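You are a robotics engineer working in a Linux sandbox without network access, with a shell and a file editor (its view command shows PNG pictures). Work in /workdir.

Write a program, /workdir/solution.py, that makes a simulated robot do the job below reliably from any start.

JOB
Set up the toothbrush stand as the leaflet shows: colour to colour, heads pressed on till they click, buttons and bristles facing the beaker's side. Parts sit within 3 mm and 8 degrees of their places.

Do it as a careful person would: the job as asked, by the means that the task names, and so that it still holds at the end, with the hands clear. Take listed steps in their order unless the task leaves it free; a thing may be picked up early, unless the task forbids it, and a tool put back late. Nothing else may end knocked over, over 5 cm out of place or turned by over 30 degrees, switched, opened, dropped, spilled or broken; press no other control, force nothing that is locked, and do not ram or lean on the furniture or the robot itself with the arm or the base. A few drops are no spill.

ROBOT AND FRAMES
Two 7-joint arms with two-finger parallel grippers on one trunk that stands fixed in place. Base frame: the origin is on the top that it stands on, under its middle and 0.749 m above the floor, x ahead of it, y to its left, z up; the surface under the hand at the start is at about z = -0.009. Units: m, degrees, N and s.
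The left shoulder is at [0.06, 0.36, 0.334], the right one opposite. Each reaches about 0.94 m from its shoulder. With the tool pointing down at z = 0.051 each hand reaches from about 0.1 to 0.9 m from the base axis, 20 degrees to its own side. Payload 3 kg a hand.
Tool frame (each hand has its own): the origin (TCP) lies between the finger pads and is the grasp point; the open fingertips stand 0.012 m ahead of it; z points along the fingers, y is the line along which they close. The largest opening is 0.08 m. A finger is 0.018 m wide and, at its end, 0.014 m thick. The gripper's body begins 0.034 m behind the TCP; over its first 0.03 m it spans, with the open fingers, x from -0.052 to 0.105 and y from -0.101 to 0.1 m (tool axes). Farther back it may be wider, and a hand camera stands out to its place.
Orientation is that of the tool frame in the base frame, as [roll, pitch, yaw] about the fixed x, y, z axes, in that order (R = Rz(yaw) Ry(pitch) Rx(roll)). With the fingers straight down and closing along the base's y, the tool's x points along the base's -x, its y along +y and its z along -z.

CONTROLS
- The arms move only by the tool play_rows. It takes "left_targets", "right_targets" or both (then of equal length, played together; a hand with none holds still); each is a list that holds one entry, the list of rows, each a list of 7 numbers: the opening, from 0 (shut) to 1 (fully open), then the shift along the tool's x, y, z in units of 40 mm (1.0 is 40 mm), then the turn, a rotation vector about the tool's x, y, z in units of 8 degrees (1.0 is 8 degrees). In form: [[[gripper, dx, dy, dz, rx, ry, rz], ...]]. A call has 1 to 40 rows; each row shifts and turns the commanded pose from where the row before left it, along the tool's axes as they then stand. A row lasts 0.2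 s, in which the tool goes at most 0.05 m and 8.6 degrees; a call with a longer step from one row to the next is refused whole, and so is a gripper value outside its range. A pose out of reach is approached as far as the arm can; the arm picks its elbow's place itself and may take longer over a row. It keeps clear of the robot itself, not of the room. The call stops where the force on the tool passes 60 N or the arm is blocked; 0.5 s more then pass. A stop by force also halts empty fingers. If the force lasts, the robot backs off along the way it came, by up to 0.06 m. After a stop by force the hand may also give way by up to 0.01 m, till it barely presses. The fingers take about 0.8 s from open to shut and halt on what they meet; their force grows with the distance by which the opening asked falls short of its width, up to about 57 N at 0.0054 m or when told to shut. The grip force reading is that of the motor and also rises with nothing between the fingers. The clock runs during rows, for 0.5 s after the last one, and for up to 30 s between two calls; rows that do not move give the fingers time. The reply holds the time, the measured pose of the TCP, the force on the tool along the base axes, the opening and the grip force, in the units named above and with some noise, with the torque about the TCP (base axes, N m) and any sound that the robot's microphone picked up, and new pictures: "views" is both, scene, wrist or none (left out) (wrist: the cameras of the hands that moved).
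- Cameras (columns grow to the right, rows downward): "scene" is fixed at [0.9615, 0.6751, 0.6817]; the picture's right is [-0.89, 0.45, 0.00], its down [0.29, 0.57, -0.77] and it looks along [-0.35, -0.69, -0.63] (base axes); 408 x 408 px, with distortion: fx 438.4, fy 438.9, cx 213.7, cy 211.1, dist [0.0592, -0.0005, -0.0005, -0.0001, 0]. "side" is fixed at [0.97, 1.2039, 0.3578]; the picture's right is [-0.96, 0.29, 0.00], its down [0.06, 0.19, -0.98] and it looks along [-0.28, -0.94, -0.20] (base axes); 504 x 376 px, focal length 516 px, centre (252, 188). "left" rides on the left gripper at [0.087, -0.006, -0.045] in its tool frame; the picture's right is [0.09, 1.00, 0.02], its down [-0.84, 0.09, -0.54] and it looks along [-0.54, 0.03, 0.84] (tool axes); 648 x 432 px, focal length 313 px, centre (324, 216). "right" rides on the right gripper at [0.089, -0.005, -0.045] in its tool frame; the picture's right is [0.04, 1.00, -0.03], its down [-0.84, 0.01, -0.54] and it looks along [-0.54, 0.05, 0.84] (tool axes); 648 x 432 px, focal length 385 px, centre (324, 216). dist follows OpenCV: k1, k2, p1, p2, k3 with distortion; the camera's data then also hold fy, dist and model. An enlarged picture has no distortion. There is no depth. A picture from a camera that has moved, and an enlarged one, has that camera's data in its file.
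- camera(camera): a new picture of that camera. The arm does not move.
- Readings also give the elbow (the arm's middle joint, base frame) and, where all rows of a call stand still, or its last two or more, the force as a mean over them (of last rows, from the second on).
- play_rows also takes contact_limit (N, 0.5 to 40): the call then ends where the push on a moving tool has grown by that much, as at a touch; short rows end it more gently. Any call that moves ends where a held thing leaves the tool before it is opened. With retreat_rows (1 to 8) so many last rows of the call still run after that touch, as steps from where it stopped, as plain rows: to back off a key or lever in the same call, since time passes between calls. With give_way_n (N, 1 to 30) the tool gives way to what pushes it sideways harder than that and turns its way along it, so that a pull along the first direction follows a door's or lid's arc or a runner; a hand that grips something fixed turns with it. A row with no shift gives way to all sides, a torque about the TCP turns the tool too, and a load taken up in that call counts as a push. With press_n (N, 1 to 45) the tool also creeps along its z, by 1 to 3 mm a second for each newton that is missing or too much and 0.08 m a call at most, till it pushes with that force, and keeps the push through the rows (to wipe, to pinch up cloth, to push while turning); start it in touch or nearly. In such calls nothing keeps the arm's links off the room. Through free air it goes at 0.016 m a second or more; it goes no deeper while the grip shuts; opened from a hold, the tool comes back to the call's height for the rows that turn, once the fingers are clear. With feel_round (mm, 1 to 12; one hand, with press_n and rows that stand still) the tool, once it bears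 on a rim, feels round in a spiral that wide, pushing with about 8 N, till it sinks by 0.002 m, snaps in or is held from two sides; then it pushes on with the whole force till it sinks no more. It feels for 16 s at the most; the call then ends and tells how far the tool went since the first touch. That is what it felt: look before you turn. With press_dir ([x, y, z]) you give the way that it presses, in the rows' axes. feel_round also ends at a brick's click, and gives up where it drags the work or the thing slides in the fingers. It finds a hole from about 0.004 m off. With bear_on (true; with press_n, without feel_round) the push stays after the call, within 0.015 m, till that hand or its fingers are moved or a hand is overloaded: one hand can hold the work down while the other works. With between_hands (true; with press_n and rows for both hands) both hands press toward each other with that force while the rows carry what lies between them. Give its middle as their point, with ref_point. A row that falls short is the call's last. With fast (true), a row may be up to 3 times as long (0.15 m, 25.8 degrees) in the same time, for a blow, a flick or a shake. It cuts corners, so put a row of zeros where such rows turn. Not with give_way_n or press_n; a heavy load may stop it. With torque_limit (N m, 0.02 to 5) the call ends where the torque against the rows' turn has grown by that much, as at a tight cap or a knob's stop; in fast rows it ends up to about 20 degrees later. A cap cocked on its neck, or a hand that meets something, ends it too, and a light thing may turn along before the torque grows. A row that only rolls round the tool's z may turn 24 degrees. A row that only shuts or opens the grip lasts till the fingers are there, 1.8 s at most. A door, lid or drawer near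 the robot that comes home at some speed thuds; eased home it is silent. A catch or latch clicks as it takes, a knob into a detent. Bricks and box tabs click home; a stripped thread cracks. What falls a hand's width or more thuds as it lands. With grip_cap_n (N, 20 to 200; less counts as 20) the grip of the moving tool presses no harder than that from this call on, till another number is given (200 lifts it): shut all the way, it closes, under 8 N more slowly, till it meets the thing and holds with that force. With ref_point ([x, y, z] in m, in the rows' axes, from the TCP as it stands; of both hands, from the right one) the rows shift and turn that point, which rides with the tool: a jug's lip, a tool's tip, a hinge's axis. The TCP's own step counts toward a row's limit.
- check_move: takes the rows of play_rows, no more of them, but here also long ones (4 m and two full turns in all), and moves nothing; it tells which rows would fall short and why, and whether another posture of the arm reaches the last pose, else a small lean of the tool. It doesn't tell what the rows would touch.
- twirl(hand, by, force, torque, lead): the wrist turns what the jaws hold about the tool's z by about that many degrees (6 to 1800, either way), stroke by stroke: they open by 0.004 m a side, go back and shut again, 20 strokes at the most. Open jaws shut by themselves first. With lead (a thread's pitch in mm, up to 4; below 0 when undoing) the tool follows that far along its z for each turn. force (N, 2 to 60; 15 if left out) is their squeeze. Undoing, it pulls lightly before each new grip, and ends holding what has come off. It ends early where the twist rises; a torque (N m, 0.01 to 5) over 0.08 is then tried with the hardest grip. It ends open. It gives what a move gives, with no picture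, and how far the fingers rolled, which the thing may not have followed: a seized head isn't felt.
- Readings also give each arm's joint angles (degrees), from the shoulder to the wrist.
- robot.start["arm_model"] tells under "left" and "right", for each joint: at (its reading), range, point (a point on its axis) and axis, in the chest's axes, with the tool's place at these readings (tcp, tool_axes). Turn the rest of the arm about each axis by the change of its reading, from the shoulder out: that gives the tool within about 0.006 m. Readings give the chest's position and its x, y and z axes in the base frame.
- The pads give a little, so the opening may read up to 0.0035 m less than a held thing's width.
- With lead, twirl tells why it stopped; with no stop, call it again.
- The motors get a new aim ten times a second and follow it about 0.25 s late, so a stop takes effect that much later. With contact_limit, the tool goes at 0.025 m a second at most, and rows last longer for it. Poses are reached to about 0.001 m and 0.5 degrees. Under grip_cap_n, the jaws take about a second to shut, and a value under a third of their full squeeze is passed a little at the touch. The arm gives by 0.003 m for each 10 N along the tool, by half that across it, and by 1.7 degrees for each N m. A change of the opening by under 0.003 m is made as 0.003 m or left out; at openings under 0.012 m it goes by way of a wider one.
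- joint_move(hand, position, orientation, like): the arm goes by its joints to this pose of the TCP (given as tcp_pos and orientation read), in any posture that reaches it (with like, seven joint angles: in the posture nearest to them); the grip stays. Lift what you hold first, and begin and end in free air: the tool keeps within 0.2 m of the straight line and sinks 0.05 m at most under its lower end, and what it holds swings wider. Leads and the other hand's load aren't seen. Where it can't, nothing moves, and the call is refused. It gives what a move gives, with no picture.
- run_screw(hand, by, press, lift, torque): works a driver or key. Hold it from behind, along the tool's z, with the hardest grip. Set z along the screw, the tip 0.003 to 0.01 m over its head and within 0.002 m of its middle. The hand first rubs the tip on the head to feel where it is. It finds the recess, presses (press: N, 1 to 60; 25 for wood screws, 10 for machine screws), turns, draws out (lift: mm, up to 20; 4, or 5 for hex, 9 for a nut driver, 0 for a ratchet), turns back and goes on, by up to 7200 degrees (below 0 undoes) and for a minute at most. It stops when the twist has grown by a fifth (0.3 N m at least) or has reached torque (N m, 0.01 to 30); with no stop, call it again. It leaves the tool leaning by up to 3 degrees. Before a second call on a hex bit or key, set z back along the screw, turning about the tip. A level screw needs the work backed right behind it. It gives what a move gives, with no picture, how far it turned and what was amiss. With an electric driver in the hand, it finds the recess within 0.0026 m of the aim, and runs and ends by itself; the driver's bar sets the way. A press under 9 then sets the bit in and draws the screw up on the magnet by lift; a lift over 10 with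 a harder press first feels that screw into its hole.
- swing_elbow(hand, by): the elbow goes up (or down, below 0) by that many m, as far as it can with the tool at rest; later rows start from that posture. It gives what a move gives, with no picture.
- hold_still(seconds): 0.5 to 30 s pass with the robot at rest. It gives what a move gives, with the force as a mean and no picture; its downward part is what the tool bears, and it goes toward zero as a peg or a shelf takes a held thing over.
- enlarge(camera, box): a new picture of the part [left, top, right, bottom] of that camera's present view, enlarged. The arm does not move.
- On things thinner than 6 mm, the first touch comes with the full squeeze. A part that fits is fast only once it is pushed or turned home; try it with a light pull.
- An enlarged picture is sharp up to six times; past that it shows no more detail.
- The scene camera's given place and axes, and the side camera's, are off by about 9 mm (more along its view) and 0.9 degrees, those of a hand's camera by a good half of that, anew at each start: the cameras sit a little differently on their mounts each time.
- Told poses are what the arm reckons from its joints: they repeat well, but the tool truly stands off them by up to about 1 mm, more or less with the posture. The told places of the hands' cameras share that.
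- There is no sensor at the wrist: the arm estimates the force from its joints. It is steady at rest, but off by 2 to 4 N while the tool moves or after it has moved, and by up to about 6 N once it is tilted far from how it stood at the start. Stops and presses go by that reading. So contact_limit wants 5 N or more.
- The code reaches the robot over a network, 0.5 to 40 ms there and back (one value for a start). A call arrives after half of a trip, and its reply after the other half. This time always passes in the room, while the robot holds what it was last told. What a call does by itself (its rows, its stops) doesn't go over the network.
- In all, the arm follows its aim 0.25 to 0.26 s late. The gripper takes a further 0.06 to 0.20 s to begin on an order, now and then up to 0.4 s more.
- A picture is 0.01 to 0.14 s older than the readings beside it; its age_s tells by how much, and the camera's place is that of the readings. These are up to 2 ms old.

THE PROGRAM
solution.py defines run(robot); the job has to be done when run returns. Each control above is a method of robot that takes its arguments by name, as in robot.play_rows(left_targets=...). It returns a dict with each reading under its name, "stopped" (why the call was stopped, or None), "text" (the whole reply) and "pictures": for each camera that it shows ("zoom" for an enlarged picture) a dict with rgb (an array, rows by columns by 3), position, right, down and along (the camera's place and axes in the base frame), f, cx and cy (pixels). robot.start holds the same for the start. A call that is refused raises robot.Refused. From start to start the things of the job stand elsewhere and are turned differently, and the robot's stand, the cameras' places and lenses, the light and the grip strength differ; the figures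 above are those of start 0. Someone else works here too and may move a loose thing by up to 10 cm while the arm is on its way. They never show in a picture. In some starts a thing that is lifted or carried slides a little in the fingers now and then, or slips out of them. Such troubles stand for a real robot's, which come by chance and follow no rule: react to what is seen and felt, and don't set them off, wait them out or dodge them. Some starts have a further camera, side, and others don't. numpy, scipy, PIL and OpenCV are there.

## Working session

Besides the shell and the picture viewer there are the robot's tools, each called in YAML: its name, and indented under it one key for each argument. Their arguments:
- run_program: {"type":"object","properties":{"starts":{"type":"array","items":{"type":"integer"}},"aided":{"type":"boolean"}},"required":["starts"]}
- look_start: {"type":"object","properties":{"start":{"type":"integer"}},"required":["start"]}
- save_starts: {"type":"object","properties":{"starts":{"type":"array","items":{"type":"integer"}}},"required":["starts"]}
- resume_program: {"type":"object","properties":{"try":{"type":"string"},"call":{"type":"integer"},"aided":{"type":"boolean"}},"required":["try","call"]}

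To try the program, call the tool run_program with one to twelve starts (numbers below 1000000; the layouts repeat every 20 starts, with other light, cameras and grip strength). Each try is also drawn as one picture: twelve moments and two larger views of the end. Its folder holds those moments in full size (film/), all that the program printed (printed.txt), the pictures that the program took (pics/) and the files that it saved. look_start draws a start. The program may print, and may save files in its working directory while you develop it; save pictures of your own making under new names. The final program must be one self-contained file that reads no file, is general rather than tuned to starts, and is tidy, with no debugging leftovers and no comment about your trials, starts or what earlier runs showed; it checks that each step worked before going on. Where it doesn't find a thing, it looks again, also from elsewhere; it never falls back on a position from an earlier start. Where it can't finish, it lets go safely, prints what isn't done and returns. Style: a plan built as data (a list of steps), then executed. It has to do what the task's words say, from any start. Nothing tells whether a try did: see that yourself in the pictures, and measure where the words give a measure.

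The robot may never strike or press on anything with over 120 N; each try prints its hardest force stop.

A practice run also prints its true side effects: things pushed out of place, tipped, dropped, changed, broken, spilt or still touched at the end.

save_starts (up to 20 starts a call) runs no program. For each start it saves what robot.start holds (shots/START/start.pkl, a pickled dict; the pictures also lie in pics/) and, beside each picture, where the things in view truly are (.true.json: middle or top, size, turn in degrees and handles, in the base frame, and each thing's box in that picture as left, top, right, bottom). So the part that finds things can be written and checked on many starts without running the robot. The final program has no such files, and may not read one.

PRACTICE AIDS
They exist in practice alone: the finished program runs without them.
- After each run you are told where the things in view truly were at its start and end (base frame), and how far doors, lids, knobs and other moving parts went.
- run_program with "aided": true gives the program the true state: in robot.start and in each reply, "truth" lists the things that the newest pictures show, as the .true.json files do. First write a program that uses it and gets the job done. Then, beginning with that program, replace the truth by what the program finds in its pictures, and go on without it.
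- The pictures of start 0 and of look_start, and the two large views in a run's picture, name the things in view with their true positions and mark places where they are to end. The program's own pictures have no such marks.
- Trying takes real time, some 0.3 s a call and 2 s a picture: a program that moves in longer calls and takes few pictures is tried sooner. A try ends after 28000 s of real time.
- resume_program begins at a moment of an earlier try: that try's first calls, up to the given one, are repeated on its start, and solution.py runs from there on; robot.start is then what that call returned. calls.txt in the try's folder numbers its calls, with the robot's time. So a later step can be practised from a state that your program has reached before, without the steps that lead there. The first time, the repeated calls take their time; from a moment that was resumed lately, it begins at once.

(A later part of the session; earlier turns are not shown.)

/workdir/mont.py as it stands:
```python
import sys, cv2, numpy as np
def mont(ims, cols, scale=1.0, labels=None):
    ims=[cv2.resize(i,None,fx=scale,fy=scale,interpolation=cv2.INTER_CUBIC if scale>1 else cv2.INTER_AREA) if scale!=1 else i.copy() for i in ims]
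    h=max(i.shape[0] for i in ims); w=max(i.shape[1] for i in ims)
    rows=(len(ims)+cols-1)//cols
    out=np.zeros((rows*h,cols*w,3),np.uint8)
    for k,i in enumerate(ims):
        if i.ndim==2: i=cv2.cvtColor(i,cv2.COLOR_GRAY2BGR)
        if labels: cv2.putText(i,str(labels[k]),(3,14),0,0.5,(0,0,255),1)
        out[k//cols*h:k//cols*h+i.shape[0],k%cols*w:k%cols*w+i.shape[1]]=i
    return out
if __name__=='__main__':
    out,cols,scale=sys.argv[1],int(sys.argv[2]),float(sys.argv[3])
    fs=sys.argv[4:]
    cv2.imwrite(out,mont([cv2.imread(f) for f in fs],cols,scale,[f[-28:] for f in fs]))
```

run_program:
  starts: [20,21,23,24,26,28,29,30,33,35,37,38]
  aided: true

```text
start 20: the program ran to its end; ended at 55 s after 41 calls; force stops 0; side effects: none; picture: runs/007_start20/film.png
truly, at the start (base frame, m): toothbrush stand middle [0.537, -0.004, 0.006], turned 92.0 degrees; toothbrush handle middle [0.537, -0.341, 0.074], turned -21.0 degrees; marker ring middle [0.622, 0.266, 0.0], turned 173.0 degrees; toothbrush handle middle [0.545, -0.243, 0.074], turned -22.0 degrees; marker ring middle [0.705, 0.289, -0.004], turned -179.0 degrees; toothbrush handle middle [0.48, -0.233, 0.074], turned 146.0 degrees; marker ring middle [0.661, 0.319, 0.0], turned -179.0 degrees; toothbrush handle middle [0.482, -0.283, 0.074], turned -124.0 degrees; marker ring middle [0.594, 0.403, -0.004], turned -95.0 degrees; rinsing beaker middle [0.635, -0.293, 0.035], turned 137.0 degrees; travel toothpaste middle [0.477, 0.279, 0.062], turned 25.0 degrees; brush head middle [0.533, 0.21, 0.033], turned 98.0 degrees; brush head middle [0.565, 0.231, 0.033], turned 114.0 degrees; brush head middle [0.567, 0.283, 0.033], turned 62.0 degrees; brush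 head middle [0.557, 0.321, 0.033], turned 101.0 degrees; brush head tray middle [0.555, 0.262, -0.001], turned 87.0 degrees
truly, at the end (base frame, m): toothbrush stand middle [0.537, -0.004, 0.006], turned 92.0 degrees; toothbrush handle middle [0.537, -0.341, 0.074], turned -21.0 degrees; marker ring middle [0.622, 0.266, 0.0], turned 173.0 degrees; toothbrush handle middle [0.545, -0.243, 0.074], turned -22.0 degrees; marker ring middle [0.705, 0.289, -0.004], turned -179.0 degrees; toothbrush handle middle [0.48, -0.233, 0.074], turned 146.0 degrees; marker ring middle [0.661, 0.319, 0.0], turned -179.0 degrees; toothbrush handle middle [0.482, -0.283, 0.074], turned -124.0 degrees; marker ring middle [0.594, 0.403, -0.004], turned -95.0 degrees; rinsing beaker middle [0.635, -0.293, 0.035], turned 137.0 degrees; travel toothpaste middle [0.477, 0.279, 0.062], turned 25.0 degrees; brush head middle [0.533, 0.21, 0.033], turned 98.0 degrees; brush head middle [0.565, 0.231, 0.033], turned 114.0 degrees; brush head middle [0.567, 0.283, 0.033], turned 62.0 degrees; brush head middle [0.557, 0.321, 0.033], turned 101.0 degrees

start 21: the program ran to its end; ended at 58 s after 41 calls; force stops 0; side effects: none; picture: runs/007_start21/film.png
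truly, at the start (base frame, m): toothbrush stand middle [0.518, -0.068, 0.009], turned 87.0 degrees; toothbrush handle middle [0.498, -0.315, 0.074], turned -157.0 degrees; marker ring middle [0.704, 0.097, -0.001], turned -83.0 degrees; toothbrush handle middle [0.549, -0.43, 0.074], turned 137.0 degrees; marker ring middle [0.563, 0.159, 0.003], turned 21.0 degrees; toothbrush handle middle [0.465, -0.453, 0.074], turned -15.0 degrees; marker ring middle [0.468, 0.282, 0.003], turned -127.0 degrees; toothbrush handle middle [0.451, -0.31, 0.074], turned 161.0 degrees; marker ring middle [0.592, 0.197, 0.003], turned -165.0 degrees; rinsing beaker middle [0.617, -0.322, 0.037], turned 80.0 degrees; travel toothpaste middle [0.436, 0.156, 0.062], turned -34.0 degrees; brush head middle [0.505, 0.089, 0.034], turned 31.0 degrees; brush head middle [0.514, 0.163, 0.034], turned 119.0 degrees; brush head middle [0.544, 0.193, 0.034], turned 50.0 degrees; brush head middle [0.51, 0.268, 0.034], turned 109.0 degrees; brush head tray middle [0.528, 0.184, 0.002], turned 87.0 degrees
truly, at the end (base frame, m): toothbrush stand middle [0.518, -0.068, 0.009], turned 87.0 degrees; toothbrush handle middle [0.498, -0.315, 0.074], turned -157.0 degrees; marker ring middle [0.704, 0.097, -0.001], turned -83.0 degrees; toothbrush handle middle [0.549, -0.43, 0.074], turned 137.0 degrees; marker ring middle [0.563, 0.159, 0.003], turned 21.0 degrees; toothbrush handle middle [0.465, -0.453, 0.074], turned -15.0 degrees; marker ring middle [0.468, 0.282, 0.003], turned -127.0 degrees; toothbrush handle middle [0.451, -0.31, 0.074], turned 161.0 degrees; marker ring middle [0.592, 0.197, 0.003], turned -165.0 degrees; rinsing beaker middle [0.617, -0.322, 0.037], turned 80.0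 degrees; travel toothpaste middle [0.436, 0.156, 0.062], turned -34.0 degrees; brush head middle [0.505, 0.089, 0.034], turned 31.0 degrees; brush head middle [0.514, 0.163, 0.034], turned 119.0 degrees; brush head middle [0.544, 0.193, 0.034], turned 50.0 degrees; brush head middle [0.51, 0.268, 0.034], turned 109.0 degrees

start 23: the program ran to its end; ended at 53 s after 41 calls; force stops 0; side effects: none; picture: runs/007_start23/film.png
truly, at the start (base frame, m): toothbrush stand middle [0.517, -0.116, 0.005], turned 120.0 degrees; toothbrush handle middle [0.564, -0.448, 0.069], turned 144.0 degrees; marker ring middle [0.45, 0.299, -0.004], turned 51.0 degrees; toothbrush handle middle [0.531, -0.353, 0.069], turned 150.0 degrees; marker ring middle [0.417, 0.246, 0.0], turned 40.0 degrees; toothbrush handle middle [0.496, -0.461, 0.069], turned 143.0 degrees; marker ring middle [0.578, 0.304, -0.004], turned -89.0 degrees; toothbrush handle middle [0.475, -0.347, 0.069], turned 44.0 degrees; marker ring middle [0.648, 0.175, 0.0], turned -43.0 degrees; rinsing beaker middle [0.643, -0.359, 0.033], turned -151.0 degrees; travel toothpaste middle [0.568, 0.096, 0.058], turned 27.0 degrees; brush head middle [0.516, 0.097, 0.031], turned 80.0 degrees; brush head middle [0.496, 0.118, 0.031], turned 136.0 degrees; brush head middle [0.495, 0.17, 0.031], turned 76.0 degrees; brush head middle [0.507, 0.225, 0.031], turned 67.0 degrees; brush head tray middle [0.522, 0.153, 0.0], turned 83.0 degrees
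truly, at the end (base frame, m): toothbrush stand middle [0.517, -0.116, 0.005], turned 120.0 degrees; toothbrush handle middle [0.564, -0.448, 0.069], turned 144.0 degrees; marker ring middle [0.45, 0.299, -0.004], turned 51.0 degrees; toothbrush handle middle [0.531, -0.353, 0.069], turned 150.0 degrees; marker ring middle [0.417, 0.246, 0.0], turned 40.0 degrees; toothbrush handle middle [0.496, -0.461, 0.069], turned 143.0 degrees; marker ring middle [0.578, 0.304, -0.004], turned -89.0 degrees; toothbrush handle middle [0.475, -0.347, 0.069], turned 44.0 degrees; marker ring middle [0.648, 0.175, 0.0], turned -43.0 degrees; rinsing beaker middle [0.643, -0.359, 0.033], turned -151.0 degrees; travel toothpaste middle [0.568, 0.096, 0.058], turned 27.0 degrees; brush head middle [0.516, 0.097, 0.031], turned 80.0 degrees; brush head middle [0.496, 0.118, 0.031], turned 136.0 degrees; brush head middle [0.495, 0.17, 0.031], turned 76.0 degrees; brush head middle [0.507, 0.225, 0.031], turned 67.0 degrees

start 24: the program ran to its end; ended at 59 s after 41 calls; force stops 0; side effects: none; picture: runs/007_start24/film.png
truly, at the start (base frame, m): toothbrush stand middle [0.41, -0.018, 0.012], turned 91.0 degrees; toothbrush handle middle [0.367, -0.261, 0.078], turned -98.0 degrees; marker ring middle [0.611, 0.388, 0.002], turned 124.0 degrees; toothbrush handle middle [0.443, -0.241, 0.078], turned -74.0 degrees; marker ring middle [0.622, 0.29, 0.002], turned 7.0 degrees; toothbrush handle middle [0.435, -0.38, 0.078], turned -155.0 degrees; marker ring middle [0.382, 0.21, 0.006], turned -136.0 degrees; toothbrush handle middle [0.377, -0.354, 0.078], turned -46.0 degrees; marker ring middle [0.411, 0.294, 0.006], turned -122.0 degrees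; rinsing beaker middle [0.488, -0.317, 0.041], turned -140.0 degrees; travel toothpaste middle [0.387, 0.392, 0.062], turned -78.0 degrees; brush head middle [0.466, 0.182, 0.038], turned 94.0 degrees; brush head middle [0.481, 0.229, 0.038], turned 139.0 degrees; brush head middle [0.471, 0.281, 0.038], turned 70.0 degrees; brush head middle [0.475, 0.335, 0.038], turned 163.0 degrees; handle tray middle [0.447, -0.302, 0.003], turned 95.0 degrees
truly, at the end (base frame, m): toothbrush stand middle [0.41, -0.018, 0.012], turned 91.0 degrees; toothbrush handle middle [0.367, -0.261, 0.078], turned -98.0 degrees; marker ring middle [0.611, 0.388, 0.002], turned 124.0 degrees; toothbrush handle middle [0.443, -0.241, 0.078], turned -74.0 degrees; marker ring middle [0.622, 0.29, 0.002], turned 7.0 degrees; toothbrush handle middle [0.435, -0.38, 0.078], turned -155.0 degrees; marker ring middle [0.382, 0.21, 0.006], turned -136.0 degrees; toothbrush handle middle [0.377, -0.354, 0.078], turned -46.0 degrees; marker ring middle [0.411, 0.294, 0.006], turned -122.0 degrees; rinsing beaker middle [0.488, -0.317, 0.041], turned -140.0 degrees; travel toothpaste middle [0.387, 0.392, 0.062], turned -78.0 degrees; brush head middle [0.466, 0.182, 0.038], turned 94.0 degrees; brush head middle [0.481, 0.229, 0.038], turned 139.0 degrees; brush head middle [0.471, 0.281, 0.038], turned 70.0 degrees; brush head middle [0.475, 0.335, 0.038], turned 163.0 degrees

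start 26: the program ran to its end; ended at 54 s after 41 calls; force stops 0; side effects: none; picture: runs/007_start26/film.png
truly, at the start (base frame, m): toothbrush stand middle [0.511, -0.038, 0.005], turned 88.0 degrees; toothbrush handle middle [0.527, -0.311, 0.071], turned 101.0 degrees; marker ring middle [0.516, 0.245, -0.001], turned 1.0 degrees; toothbrush handle middle [0.5, -0.393, 0.071], turned 6.0 degrees; marker ring middle [0.621, 0.332, -0.005], turned -146.0 degrees; toothbrush handle middle [0.455, -0.272, 0.071], turned -139.0 degrees; marker ring middle [0.713, 0.274, -0.005], turned -104.0 degrees; toothbrush handle middle [0.425, -0.382, 0.071], turned -148.0 degrees; marker ring middle [0.454, 0.188, -0.001], turned 97.0 degrees; rinsing beaker middle [0.596, -0.408, 0.033], turned -174.0 degrees; travel toothpaste middle [0.458, 0.351, 0.055], turned 101.0 degrees; brush head middle [0.544, 0.142, 0.03], turned 101.0 degrees; brush head middle [0.541, 0.191, 0.03], turned 114.0 degrees; brush head middle [0.574, 0.21, 0.03], turned 64.0 degrees; brush head middle [0.57, 0.262, 0.03], turned 108.0 degrees; brush head tray middle [0.563, 0.206, -0.002], turned 86.0 degrees
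truly, at the end (base frame, m): toothbrush stand middle [0.511, -0.038, 0.005], turned 88.0 degrees; toothbrush handle middle [0.527, -0.311, 0.071], turned 101.0 degrees; marker ring middle [0.516, 0.245, -0.001], turned 1.0 degrees; toothbrush handle middle [0.5, -0.393, 0.071], turned 6.0 degrees; marker ring middle [0.621, 0.332, -0.005], turned -146.0 degrees; toothbrush handle middle [0.455, -0.272, 0.071], turned -139.0 degrees; marker ring middle [0.713, 0.274, -0.005], turned -104.0 degrees; toothbrush handle middle [0.425, -0.382, 0.071], turned -148.0 degrees; marker ring middle [0.454, 0.188, -0.001], turned 97.0 degrees; rinsing beaker middle [0.596, -0.408, 0.033], turned -174.0 degrees; travel toothpaste middle [0.458, 0.351, 0.055], turned 101.0 degrees; brush head middle [0.544, 0.142, 0.03], turned 101.0 degrees; brush head middle [0.541, 0.191, 0.03], turned 114.0 degrees; brush head middle [0.574, 0.21, 0.03], turned 64.0 degrees; brush head middle [0.57, 0.262, 0.03], turned 108.0 degrees

start 28: the program ran to its end; ended at 53 s after 41 calls; force stops 0; side effects: none; picture: runs/007_start28/film.png
truly, at the start (base frame, m): toothbrush stand middle [0.493, 0.091, 0.007], turned 65.0 degrees; toothbrush handle middle [0.495, -0.184, 0.067], turned 110.0 degrees; marker ring middle [0.497, 0.493, -0.002], turned -116.0 degrees; toothbrush handle middle [0.516, -0.25, 0.067], turned 99.0 degrees; marker ring middle [0.428, 0.357, 0.002], turned -159.0 degrees; toothbrush handle middle [0.423, -0.179, 0.067], turned -93.0 degrees; marker ring middle [0.397, 0.255, 0.002], turned -67.0 degrees; toothbrush handle middle [0.484, -0.309, 0.067], turned -104.0 degrees; marker ring middle [0.373, 0.482, -0.002], turned 176.0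 degrees; rinsing beaker middle [0.597, -0.125, 0.033], turned 131.0 degrees; travel toothpaste middle [0.55, 0.51, 0.052], turned -31.0 degrees; brush head middle [0.466, 0.263, 0.031], turned 80.0 degrees; brush head middle [0.464, 0.303, 0.031], turned 133.0 degrees; brush head middle [0.472, 0.358, 0.031], turned 83.0 degrees; brush head middle [0.448, 0.38, 0.031], turned 116.0 degrees; handle tray middle [0.528, -0.204, -0.001], turned 115.0 degrees
truly, at the end (base frame, m): toothbrush stand middle [0.493, 0.091, 0.007], turned 65.0 degrees; toothbrush handle middle [0.495, -0.184, 0.067], turned 110.0 degrees; marker ring middle [0.497, 0.493, -0.002], turned -116.0 degrees; toothbrush handle middle [0.516, -0.25, 0.067], turned 99.0 degrees; marker ring middle [0.428, 0.357, 0.002], turned -159.0 degrees; toothbrush handle middle [0.423, -0.179, 0.067], turned -93.0 degrees; marker ring middle [0.397, 0.255, 0.002], turned -67.0 degrees; toothbrush handle middle [0.484, -0.309, 0.067], turned -104.0 degrees; marker ring middle [0.373, 0.482, -0.002], turned 176.0 degrees; rinsing beaker middle [0.597, -0.125, 0.033], turned 131.0 degrees; travel toothpaste middle [0.55, 0.51, 0.052], turned -31.0 degrees; brush head middle [0.466, 0.263, 0.031], turned 80.0 degrees; brush head middle [0.464, 0.303, 0.031], turned 133.0 degrees; brush head middle [0.472, 0.358, 0.031], turned 83.0 degrees; brush head middle [0.448, 0.38, 0.031], turned 116.0 degrees; hand towel middle [0.382, -0.817, 0.402], its own corners [[0.357, -0.652, 0.259], [0.391, -0.976, 0.26], [0.41, -0.983, 0.261], [0.369, -0.664, 0.261]], 9% lying open

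start 29: the program ran to its end; ended at 57 s after 41 calls; force stops 0; side effects: none; picture: runs/007_start29/film.png
truly, at the start (base frame, m): toothbrush stand middle [0.532, 0.09, 0.012], turned 101.0 degrees; toothbrush handle middle [0.59, -0.158, 0.073], turned 48.0 degrees; marker ring middle [0.549, 0.316, 0.007], turned 159.0 degrees; toothbrush handle middle [0.497, -0.282, 0.073], turned -105.0 degrees; marker ring middle [0.58, 0.292, 0.007], turned -28.0 degrees; toothbrush handle middle [0.574, -0.291, 0.073], turned -80.0 degrees; marker ring middle [0.379, 0.346, 0.007], turned -141.0 degrees; toothbrush handle middle [0.53, -0.188, 0.073], turned 99.0 degrees; marker ring middle [0.505, 0.497, 0.003], turned -29.0 degrees; rinsing beaker middle [0.662, -0.244, 0.038], turned 60.0 degrees; travel toothpaste middle [0.592, 0.507, 0.058], turned 138.0 degrees; brush head middle [0.506, 0.283, 0.036], turned 134.0 degrees; brush head middle [0.492, 0.316, 0.036], turned 132.0 degrees; brush head middle [0.465, 0.363, 0.036], turned 130.0 degrees; brush head middle [0.438, 0.406, 0.036], turned 71.0 degrees; handle tray middle [0.602, -0.233, 0.004], turned 83.0 degrees
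truly, at the end (base frame, m): toothbrush stand middle [0.532, 0.09, 0.012], turned 101.0 degrees; toothbrush handle middle [0.59, -0.158, 0.073], turned 48.0 degrees; marker ring middle [0.549, 0.316, 0.007], turned 159.0 degrees; toothbrush handle middle [0.497, -0.282, 0.073], turned -105.0 degrees; marker ring middle [0.58, 0.292, 0.007], turned -28.0 degrees; toothbrush handle middle [0.574, -0.291, 0.073], turned -80.0 degrees; marker ring middle [0.379, 0.346, 0.007], turned -141.0 degrees; toothbrush handle middle [0.53, -0.188, 0.073], turned 99.0 degrees; marker ring middle [0.505, 0.497, 0.003], turned -29.0 degrees; rinsing beaker middle [0.662, -0.244, 0.038], turned 60.0 degrees; travel toothpaste middle [0.592, 0.507, 0.058], turned 138.0 degrees; brush head middle [0.506, 0.283, 0.036], turned 134.0 degrees; brush head middle [0.492, 0.316, 0.036], turned 132.0 degrees; brush head middle [0.465, 0.363, 0.036], turned 130.0 degrees; brush head middle [0.438, 0.406, 0.036], turned 71.0 degrees; hand towel middle [0.407, -0.817, 0.407], its own corners [[0.378, -0.651, 0.265], [0.418, -0.975, 0.265], [0.436, -0.983, 0.266], [0.389, -0.666, 0.265]], 8% lying open

start 30: the program ran to its end; ended at 54 s after 41 calls; force stops 0; side effects: none; picture: runs/007_start30/film.png
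truly, at the start (base frame, m): toothbrush stand middle [0.453, -0.028, 0.006], turned 121.0 degrees; toothbrush handle middle [0.668, -0.18, 0.065], turned 117.0 degrees; marker ring middle [0.418, 0.302, -0.003], turned 14.0 degrees; toothbrush handle middle [0.696, -0.266, 0.065], turned 66.0 degrees; marker ring middle [0.209, 0.198, 0.001], turned 41.0 degrees; toothbrush handle middle [0.638, -0.338, 0.065], turned -66.0 degrees; marker ring middle [0.321, 0.389, -0.003], turned -59.0 degrees; toothbrush handle middle [0.599, -0.251, 0.065], turned -106.0 degrees; marker ring middle [0.337, 0.22, 0.001], turned 143.0 degrees; rinsing beaker middle [0.717, -0.132, 0.032], turned 55.0 degrees; travel toothpaste middle [0.279, 0.085, 0.054], turned -162.0 degrees; brush head middle [0.372, 0.159, 0.029], turned 143.0 degrees; brush head middle [0.31, 0.171, 0.029], turned 132.0 degrees; brush head middle [0.268, 0.212, 0.029], turned 122.0 degrees; brush head middle [0.242, 0.246, 0.029], turned 132.0 degrees; handle tray middle [0.692, -0.229, -0.001], turned 123.0 degrees
truly, at the end (base frame, m): toothbrush stand middle [0.453, -0.028, 0.006], turned 121.0 degrees; toothbrush handle middle [0.668, -0.18, 0.065], turned 117.0 degrees; marker ring middle [0.418, 0.302, -0.003], turned 14.0 degrees; toothbrush handle middle [0.696, -0.266, 0.065], turned 66.0 degrees; marker ring middle [0.209, 0.198, 0.001], turned 41.0 degrees; toothbrush handle middle [0.638, -0.338, 0.065], turned -66.0 degrees; marker ring middle [0.321, 0.389, -0.003], turned -59.0 degrees; toothbrush handle middle [0.599, -0.251, 0.065], turned -106.0 degrees; marker ring middle [0.337, 0.22, 0.001], turned 143.0 degrees; rinsing beaker middle [0.717, -0.132, 0.032], turned 55.0 degrees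; travel toothpaste middle [0.279, 0.085, 0.054], turned -162.0 degrees; brush head middle [0.372, 0.159, 0.029], turned 143.0 degrees; brush head middle [0.31, 0.171, 0.029], turned 132.0 degrees; brush head middle [0.268, 0.212, 0.029], turned 122.0 degrees; brush head middle [0.242, 0.246, 0.029], turned 132.0 degrees

start 33: the program ran to its end; ended at 60 s after 41 calls; force stops 0; side effects: none; picture: runs/007_start33/film.png
truly, at the start (base frame, m): toothbrush stand middle [0.471, 0.031, 0.01], turned 103.0 degrees; toothbrush handle middle [0.532, -0.159, 0.075], turned 60.0 degrees; marker ring middle [0.507, 0.299, 0.004], turned -46.0 degrees; toothbrush handle middle [0.429, -0.278, 0.075], turned -93.0 degrees; marker ring middle [0.566, 0.418, 0.005], turned 10.0 degrees; toothbrush handle middle [0.465, -0.173, 0.075], turned -155.0 degrees; marker ring middle [0.543, 0.376, 0.004], turned 70.0 degrees; toothbrush handle middle [0.542, -0.263, 0.075], turned -129.0 degrees; marker ring middle [0.405, 0.445, 0.0], turned -38.0 degrees; rinsing beaker middle [0.612, -0.282, 0.038], turned 113.0 degrees; travel toothpaste middle [0.465, 0.451, 0.059], turned 7.0 degrees; brush head middle [0.463, 0.24, 0.035], turned 87.0 degrees; brush head middle [0.445, 0.275, 0.035], turned 141.0 degrees; brush head middle [0.477, 0.312, 0.035], turned 73.0 degrees; brush head middle [0.446, 0.353, 0.035], turned 157.0 degrees; handle tray middle [0.531, -0.226, 0.002], turned 93.0 degrees
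truly, at the end (base frame, m): toothbrush stand middle [0.471, 0.031, 0.01], turned 103.0 degrees; toothbrush handle middle [0.532, -0.159, 0.075], turned 60.0 degrees; marker ring middle [0.507, 0.299, 0.004], turned -46.0 degrees; toothbrush handle middle [0.429, -0.278, 0.075], turned -93.0 degrees; marker ring middle [0.566, 0.418, 0.005], turned 10.0 degrees; toothbrush handle middle [0.465, -0.173, 0.075], turned -155.0 degrees; marker ring middle [0.543, 0.376, 0.004], turned 70.0 degrees; toothbrush handle middle [0.542, -0.263, 0.075], turned -129.0 degrees; marker ring middle [0.405, 0.445, 0.0], turned -38.0 degrees; rinsing beaker middle [0.612, -0.282, 0.038], turned 113.0 degrees; travel toothpaste middle [0.465, 0.451, 0.059], turned 7.0 degrees; brush head middle [0.463, 0.24, 0.035], turned 87.0 degrees; brush head middle [0.445, 0.275, 0.035], turned 141.0 degrees; brush head middle [0.477, 0.312, 0.035], turned 73.0 degrees; brush head middle [0.446, 0.353, 0.035], turned 157.0 degrees; hand towel middle [0.337, -0.866, 0.404], its own corners [[0.315, -0.7, 0.262], [0.345, -1.025, 0.262], [0.363, -1.032, 0.264], [0.327, -0.713, 0.263]], 9% lying open

start 35: the program ran to its end; ended at 54 s after 41 calls; force stops 0; side effects: none; picture: runs/007_start35/film.png
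truly, at the start (base frame, m): toothbrush stand middle [0.444, -0.059, 0.014], turned 92.0 degrees; toothbrush handle middle [0.381, -0.295, 0.08], turned -41.0 degrees; marker ring middle [0.544, 0.357, 0.004], turned 45.0 degrees; toothbrush handle middle [0.458, -0.283, 0.08], turned 33.0 degrees; marker ring middle [0.537, 0.142, 0.008], turned -143.0 degrees; toothbrush handle middle [0.419, -0.407, 0.08], turned 118.0 degrees; marker ring middle [0.669, 0.217, 0.009], turned 113.0 degrees; toothbrush handle middle [0.472, -0.408, 0.08], turned 165.0 degrees; marker ring middle [0.632, 0.23, 0.008], turned -48.0 degrees; rinsing beaker middle [0.551, -0.363, 0.043], turned 153.0 degrees; travel toothpaste middle [0.441, 0.286, 0.068], turned 93.0 degrees; brush head middle [0.478, 0.172, 0.04], turned 40.0 degrees; brush head middle [0.503, 0.199, 0.04], turned 89.0 degrees; brush head middle [0.551, 0.231, 0.04], turned 12.0 degrees; brush head middle [0.54, 0.268, 0.04], turned 43.0 degrees; brush head tray middle [0.525, 0.219, 0.007], turned 69.0 degrees
truly, at the end (base frame, m): toothbrush stand middle [0.444, -0.059, 0.014], turned 92.0 degrees; toothbrush handle middle [0.381, -0.295, 0.08], turned -41.0 degrees; marker ring middle [0.544, 0.357, 0.004], turned 45.0 degrees; toothbrush handle middle [0.458, -0.283, 0.08], turned 33.0 degrees; marker ring middle [0.537, 0.142, 0.008], turned -143.0 degrees; toothbrush handle middle [0.419, -0.407, 0.08], turned 118.0 degrees; marker ring middle [0.669, 0.217, 0.009], turned 113.0 degrees; toothbrush handle middle [0.472, -0.408, 0.08], turned 165.0 degrees; marker ring middle [0.632, 0.23, 0.008], turned -48.0 degrees; rinsing beaker middle [0.551, -0.363, 0.043], turned 153.0 degrees; travel toothpaste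 middle [0.441, 0.286, 0.068], turned 93.0 degrees; brush head middle [0.478, 0.172, 0.04], turned 40.0 degrees; brush head middle [0.503, 0.199, 0.04], turned 89.0 degrees; brush head middle [0.551, 0.231, 0.04], turned 12.0 degrees; brush head middle [0.54, 0.268, 0.04], turned 43.0 degrees

start 37: the program ran to its end; ended at 55 s after 41 calls; force stops 0; side effects: none; picture: runs/007_start37/film.png
truly, at the start (base frame, m): toothbrush stand middle [0.491, 0.053, 0.004], turned 78.0 degrees; toothbrush handle middle [0.522, -0.166, 0.064], turned -34.0 degrees; marker ring middle [0.421, 0.32, -0.002], turned 118.0 degrees; toothbrush handle middle [0.49, -0.31, 0.064], turned 98.0 degrees; marker ring middle [0.616, 0.426, -0.002], turned -57.0 degrees; toothbrush handle middle [0.443, -0.278, 0.064], turned -126.0 degrees; marker ring middle [0.429, 0.396, -0.002], turned 139.0 degrees; toothbrush handle middle [0.449, -0.193, 0.064], turned -119.0 degrees; marker ring middle [0.601, 0.496, -0.005], turned 65.0 degrees; rinsing beaker middle [0.587, -0.282, 0.03], turned -61.0 degrees; travel toothpaste middle [0.467, 0.316, 0.053], turned -52.0 degrees; brush head middle [0.514, 0.272, 0.027], turned 103.0 degrees; brush head middle [0.528, 0.34, 0.027], turned 114.0 degrees; brush head middle [0.53, 0.374, 0.027], turned 40.0 degrees; brush head middle [0.528, 0.45, 0.027], turned 98.0 degrees; brush head tray middle [0.534, 0.361, -0.002], turned 84.0 degrees
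truly, at the end (base frame, m): toothbrush stand middle [0.491, 0.053, 0.004], turned 78.0 degrees; toothbrush handle middle [0.522, -0.166, 0.064], turned -34.0 degrees; marker ring middle [0.421, 0.32, -0.002], turned 118.0 degrees; toothbrush handle middle [0.49, -0.31, 0.064], turned 98.0 degrees; marker ring middle [0.616, 0.426, -0.002], turned -57.0 degrees; toothbrush handle middle [0.443, -0.278, 0.064], turned -126.0 degrees; marker ring middle [0.429, 0.396, -0.002], turned 139.0 degrees; toothbrush handle middle [0.449, -0.193, 0.064], turned -119.0 degrees; marker ring middle [0.601, 0.496, -0.005], turned 65.0 degrees; rinsing beaker middle [0.587, -0.282, 0.03], turned -61.0 degrees; travel toothpaste middle [0.467, 0.316, 0.053], turned -52.0 degrees; brush head middle [0.514, 0.272, 0.027], turned 103.0 degrees; brush head middle [0.528, 0.34, 0.027], turned 114.0 degrees; brush head middle [0.53, 0.374, 0.027], turned 40.0 degrees; brush head middle [0.528, 0.45, 0.027], turned 98.0 degrees; hand towel middle [0.291, -0.827, 0.399], its own corners [[0.29, -0.66, 0.256], [0.278, -0.985, 0.256], [0.295, -0.995, 0.258], [0.3, -0.673, 0.258]], 9% lying open

start 38: the program ran to its end; ended at 61 s after 41 calls; force stops 0; side effects: none; picture: runs/007_start38/film.png
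truly, at the start (base frame, m): toothbrush stand middle [0.521, 0.044, 0.004], turned 62.0 degrees; toothbrush handle middle [0.513, -0.224, 0.066], turned 101.0 degrees; marker ring middle [0.35, 0.267, -0.001], turned -133.0 degrees; toothbrush handle middle [0.47, -0.315, 0.066], turned -26.0 degrees; marker ring middle [0.542, 0.222, -0.001], turned -41.0 degrees; toothbrush handle middle [0.438, -0.239, 0.066], turned -99.0 degrees; marker ring middle [0.447, 0.457, -0.005], turned 101.0 degrees; toothbrush handle middle [0.526, -0.3, 0.066], turned -159.0 degrees; marker ring middle [0.405, 0.272, -0.001], turned -167.0 degrees; rinsing beaker middle [0.613, -0.261, 0.031], turned 171.0 degrees; travel toothpaste middle [0.58, 0.454, 0.051], turned -26.0 degrees; brush head middle [0.459, 0.215, 0.029], turned 73.0 degrees; brush head middle [0.457, 0.258, 0.029], turned 117.0 degrees; brush head middle [0.448, 0.328, 0.029], turned 68.0 degrees; brush head middle [0.455, 0.382, 0.029], turned 98.0 degrees; handle tray middle [0.529, -0.264, -0.004], turned 94.0 degrees
truly, at the end (base frame, m): toothbrush stand middle [0.521, 0.044, 0.004], turned 62.0 degrees; toothbrush handle middle [0.513, -0.224, 0.066], turned 101.0 degrees; marker ring middle [0.35, 0.267, -0.001], turned -133.0 degrees; toothbrush handle middle [0.47, -0.315, 0.066], turned -26.0 degrees; marker ring middle [0.542, 0.222, -0.001], turned -41.0 degrees; toothbrush handle middle [0.438, -0.239, 0.066], turned -99.0 degrees; marker ring middle [0.447, 0.457, -0.005], turned 101.0 degrees; toothbrush handle middle [0.526, -0.3, 0.066], turned -159.0 degrees; marker ring middle [0.405, 0.272, -0.001], turned -167.0 degrees; rinsing beaker middle [0.613, -0.261, 0.031], turned 171.0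 degrees; travel toothpaste middle [0.58, 0.454, 0.051], turned -26.0 degrees; brush head middle [0.459, 0.215, 0.029], turned 73.0 degrees; brush head middle [0.457, 0.258, 0.029], turned 117.0 degrees; brush head middle [0.448, 0.328, 0.029], turned 68.0 degrees; brush head middle [0.455, 0.382, 0.029], turned 98.0 degrees; hand towel middle [0.374, -0.867, 0.399], its own corners [[0.352, -0.701, 0.256], [0.381, -1.025, 0.257], [0.4, -1.033, 0.258], [0.364, -0.713, 0.258]], 9% lying open
```

```bash
cd /workdir; python3 -c "
import pickle,glob,cv2
from mont import mont
ims=[]
for f in sorted(glob.glob('runs/007*/survey.pkl')):
    L=pickle.load(open(f,'rb'))['log']; ims+=[[l['pic']['rgb'][:,:,::-1] for l in L if l['tag']=='zone'][0]]
cv2.imwrite('v/a.png',mont(ims[:16],4,0.72))
"
```

```text
(no output)
```

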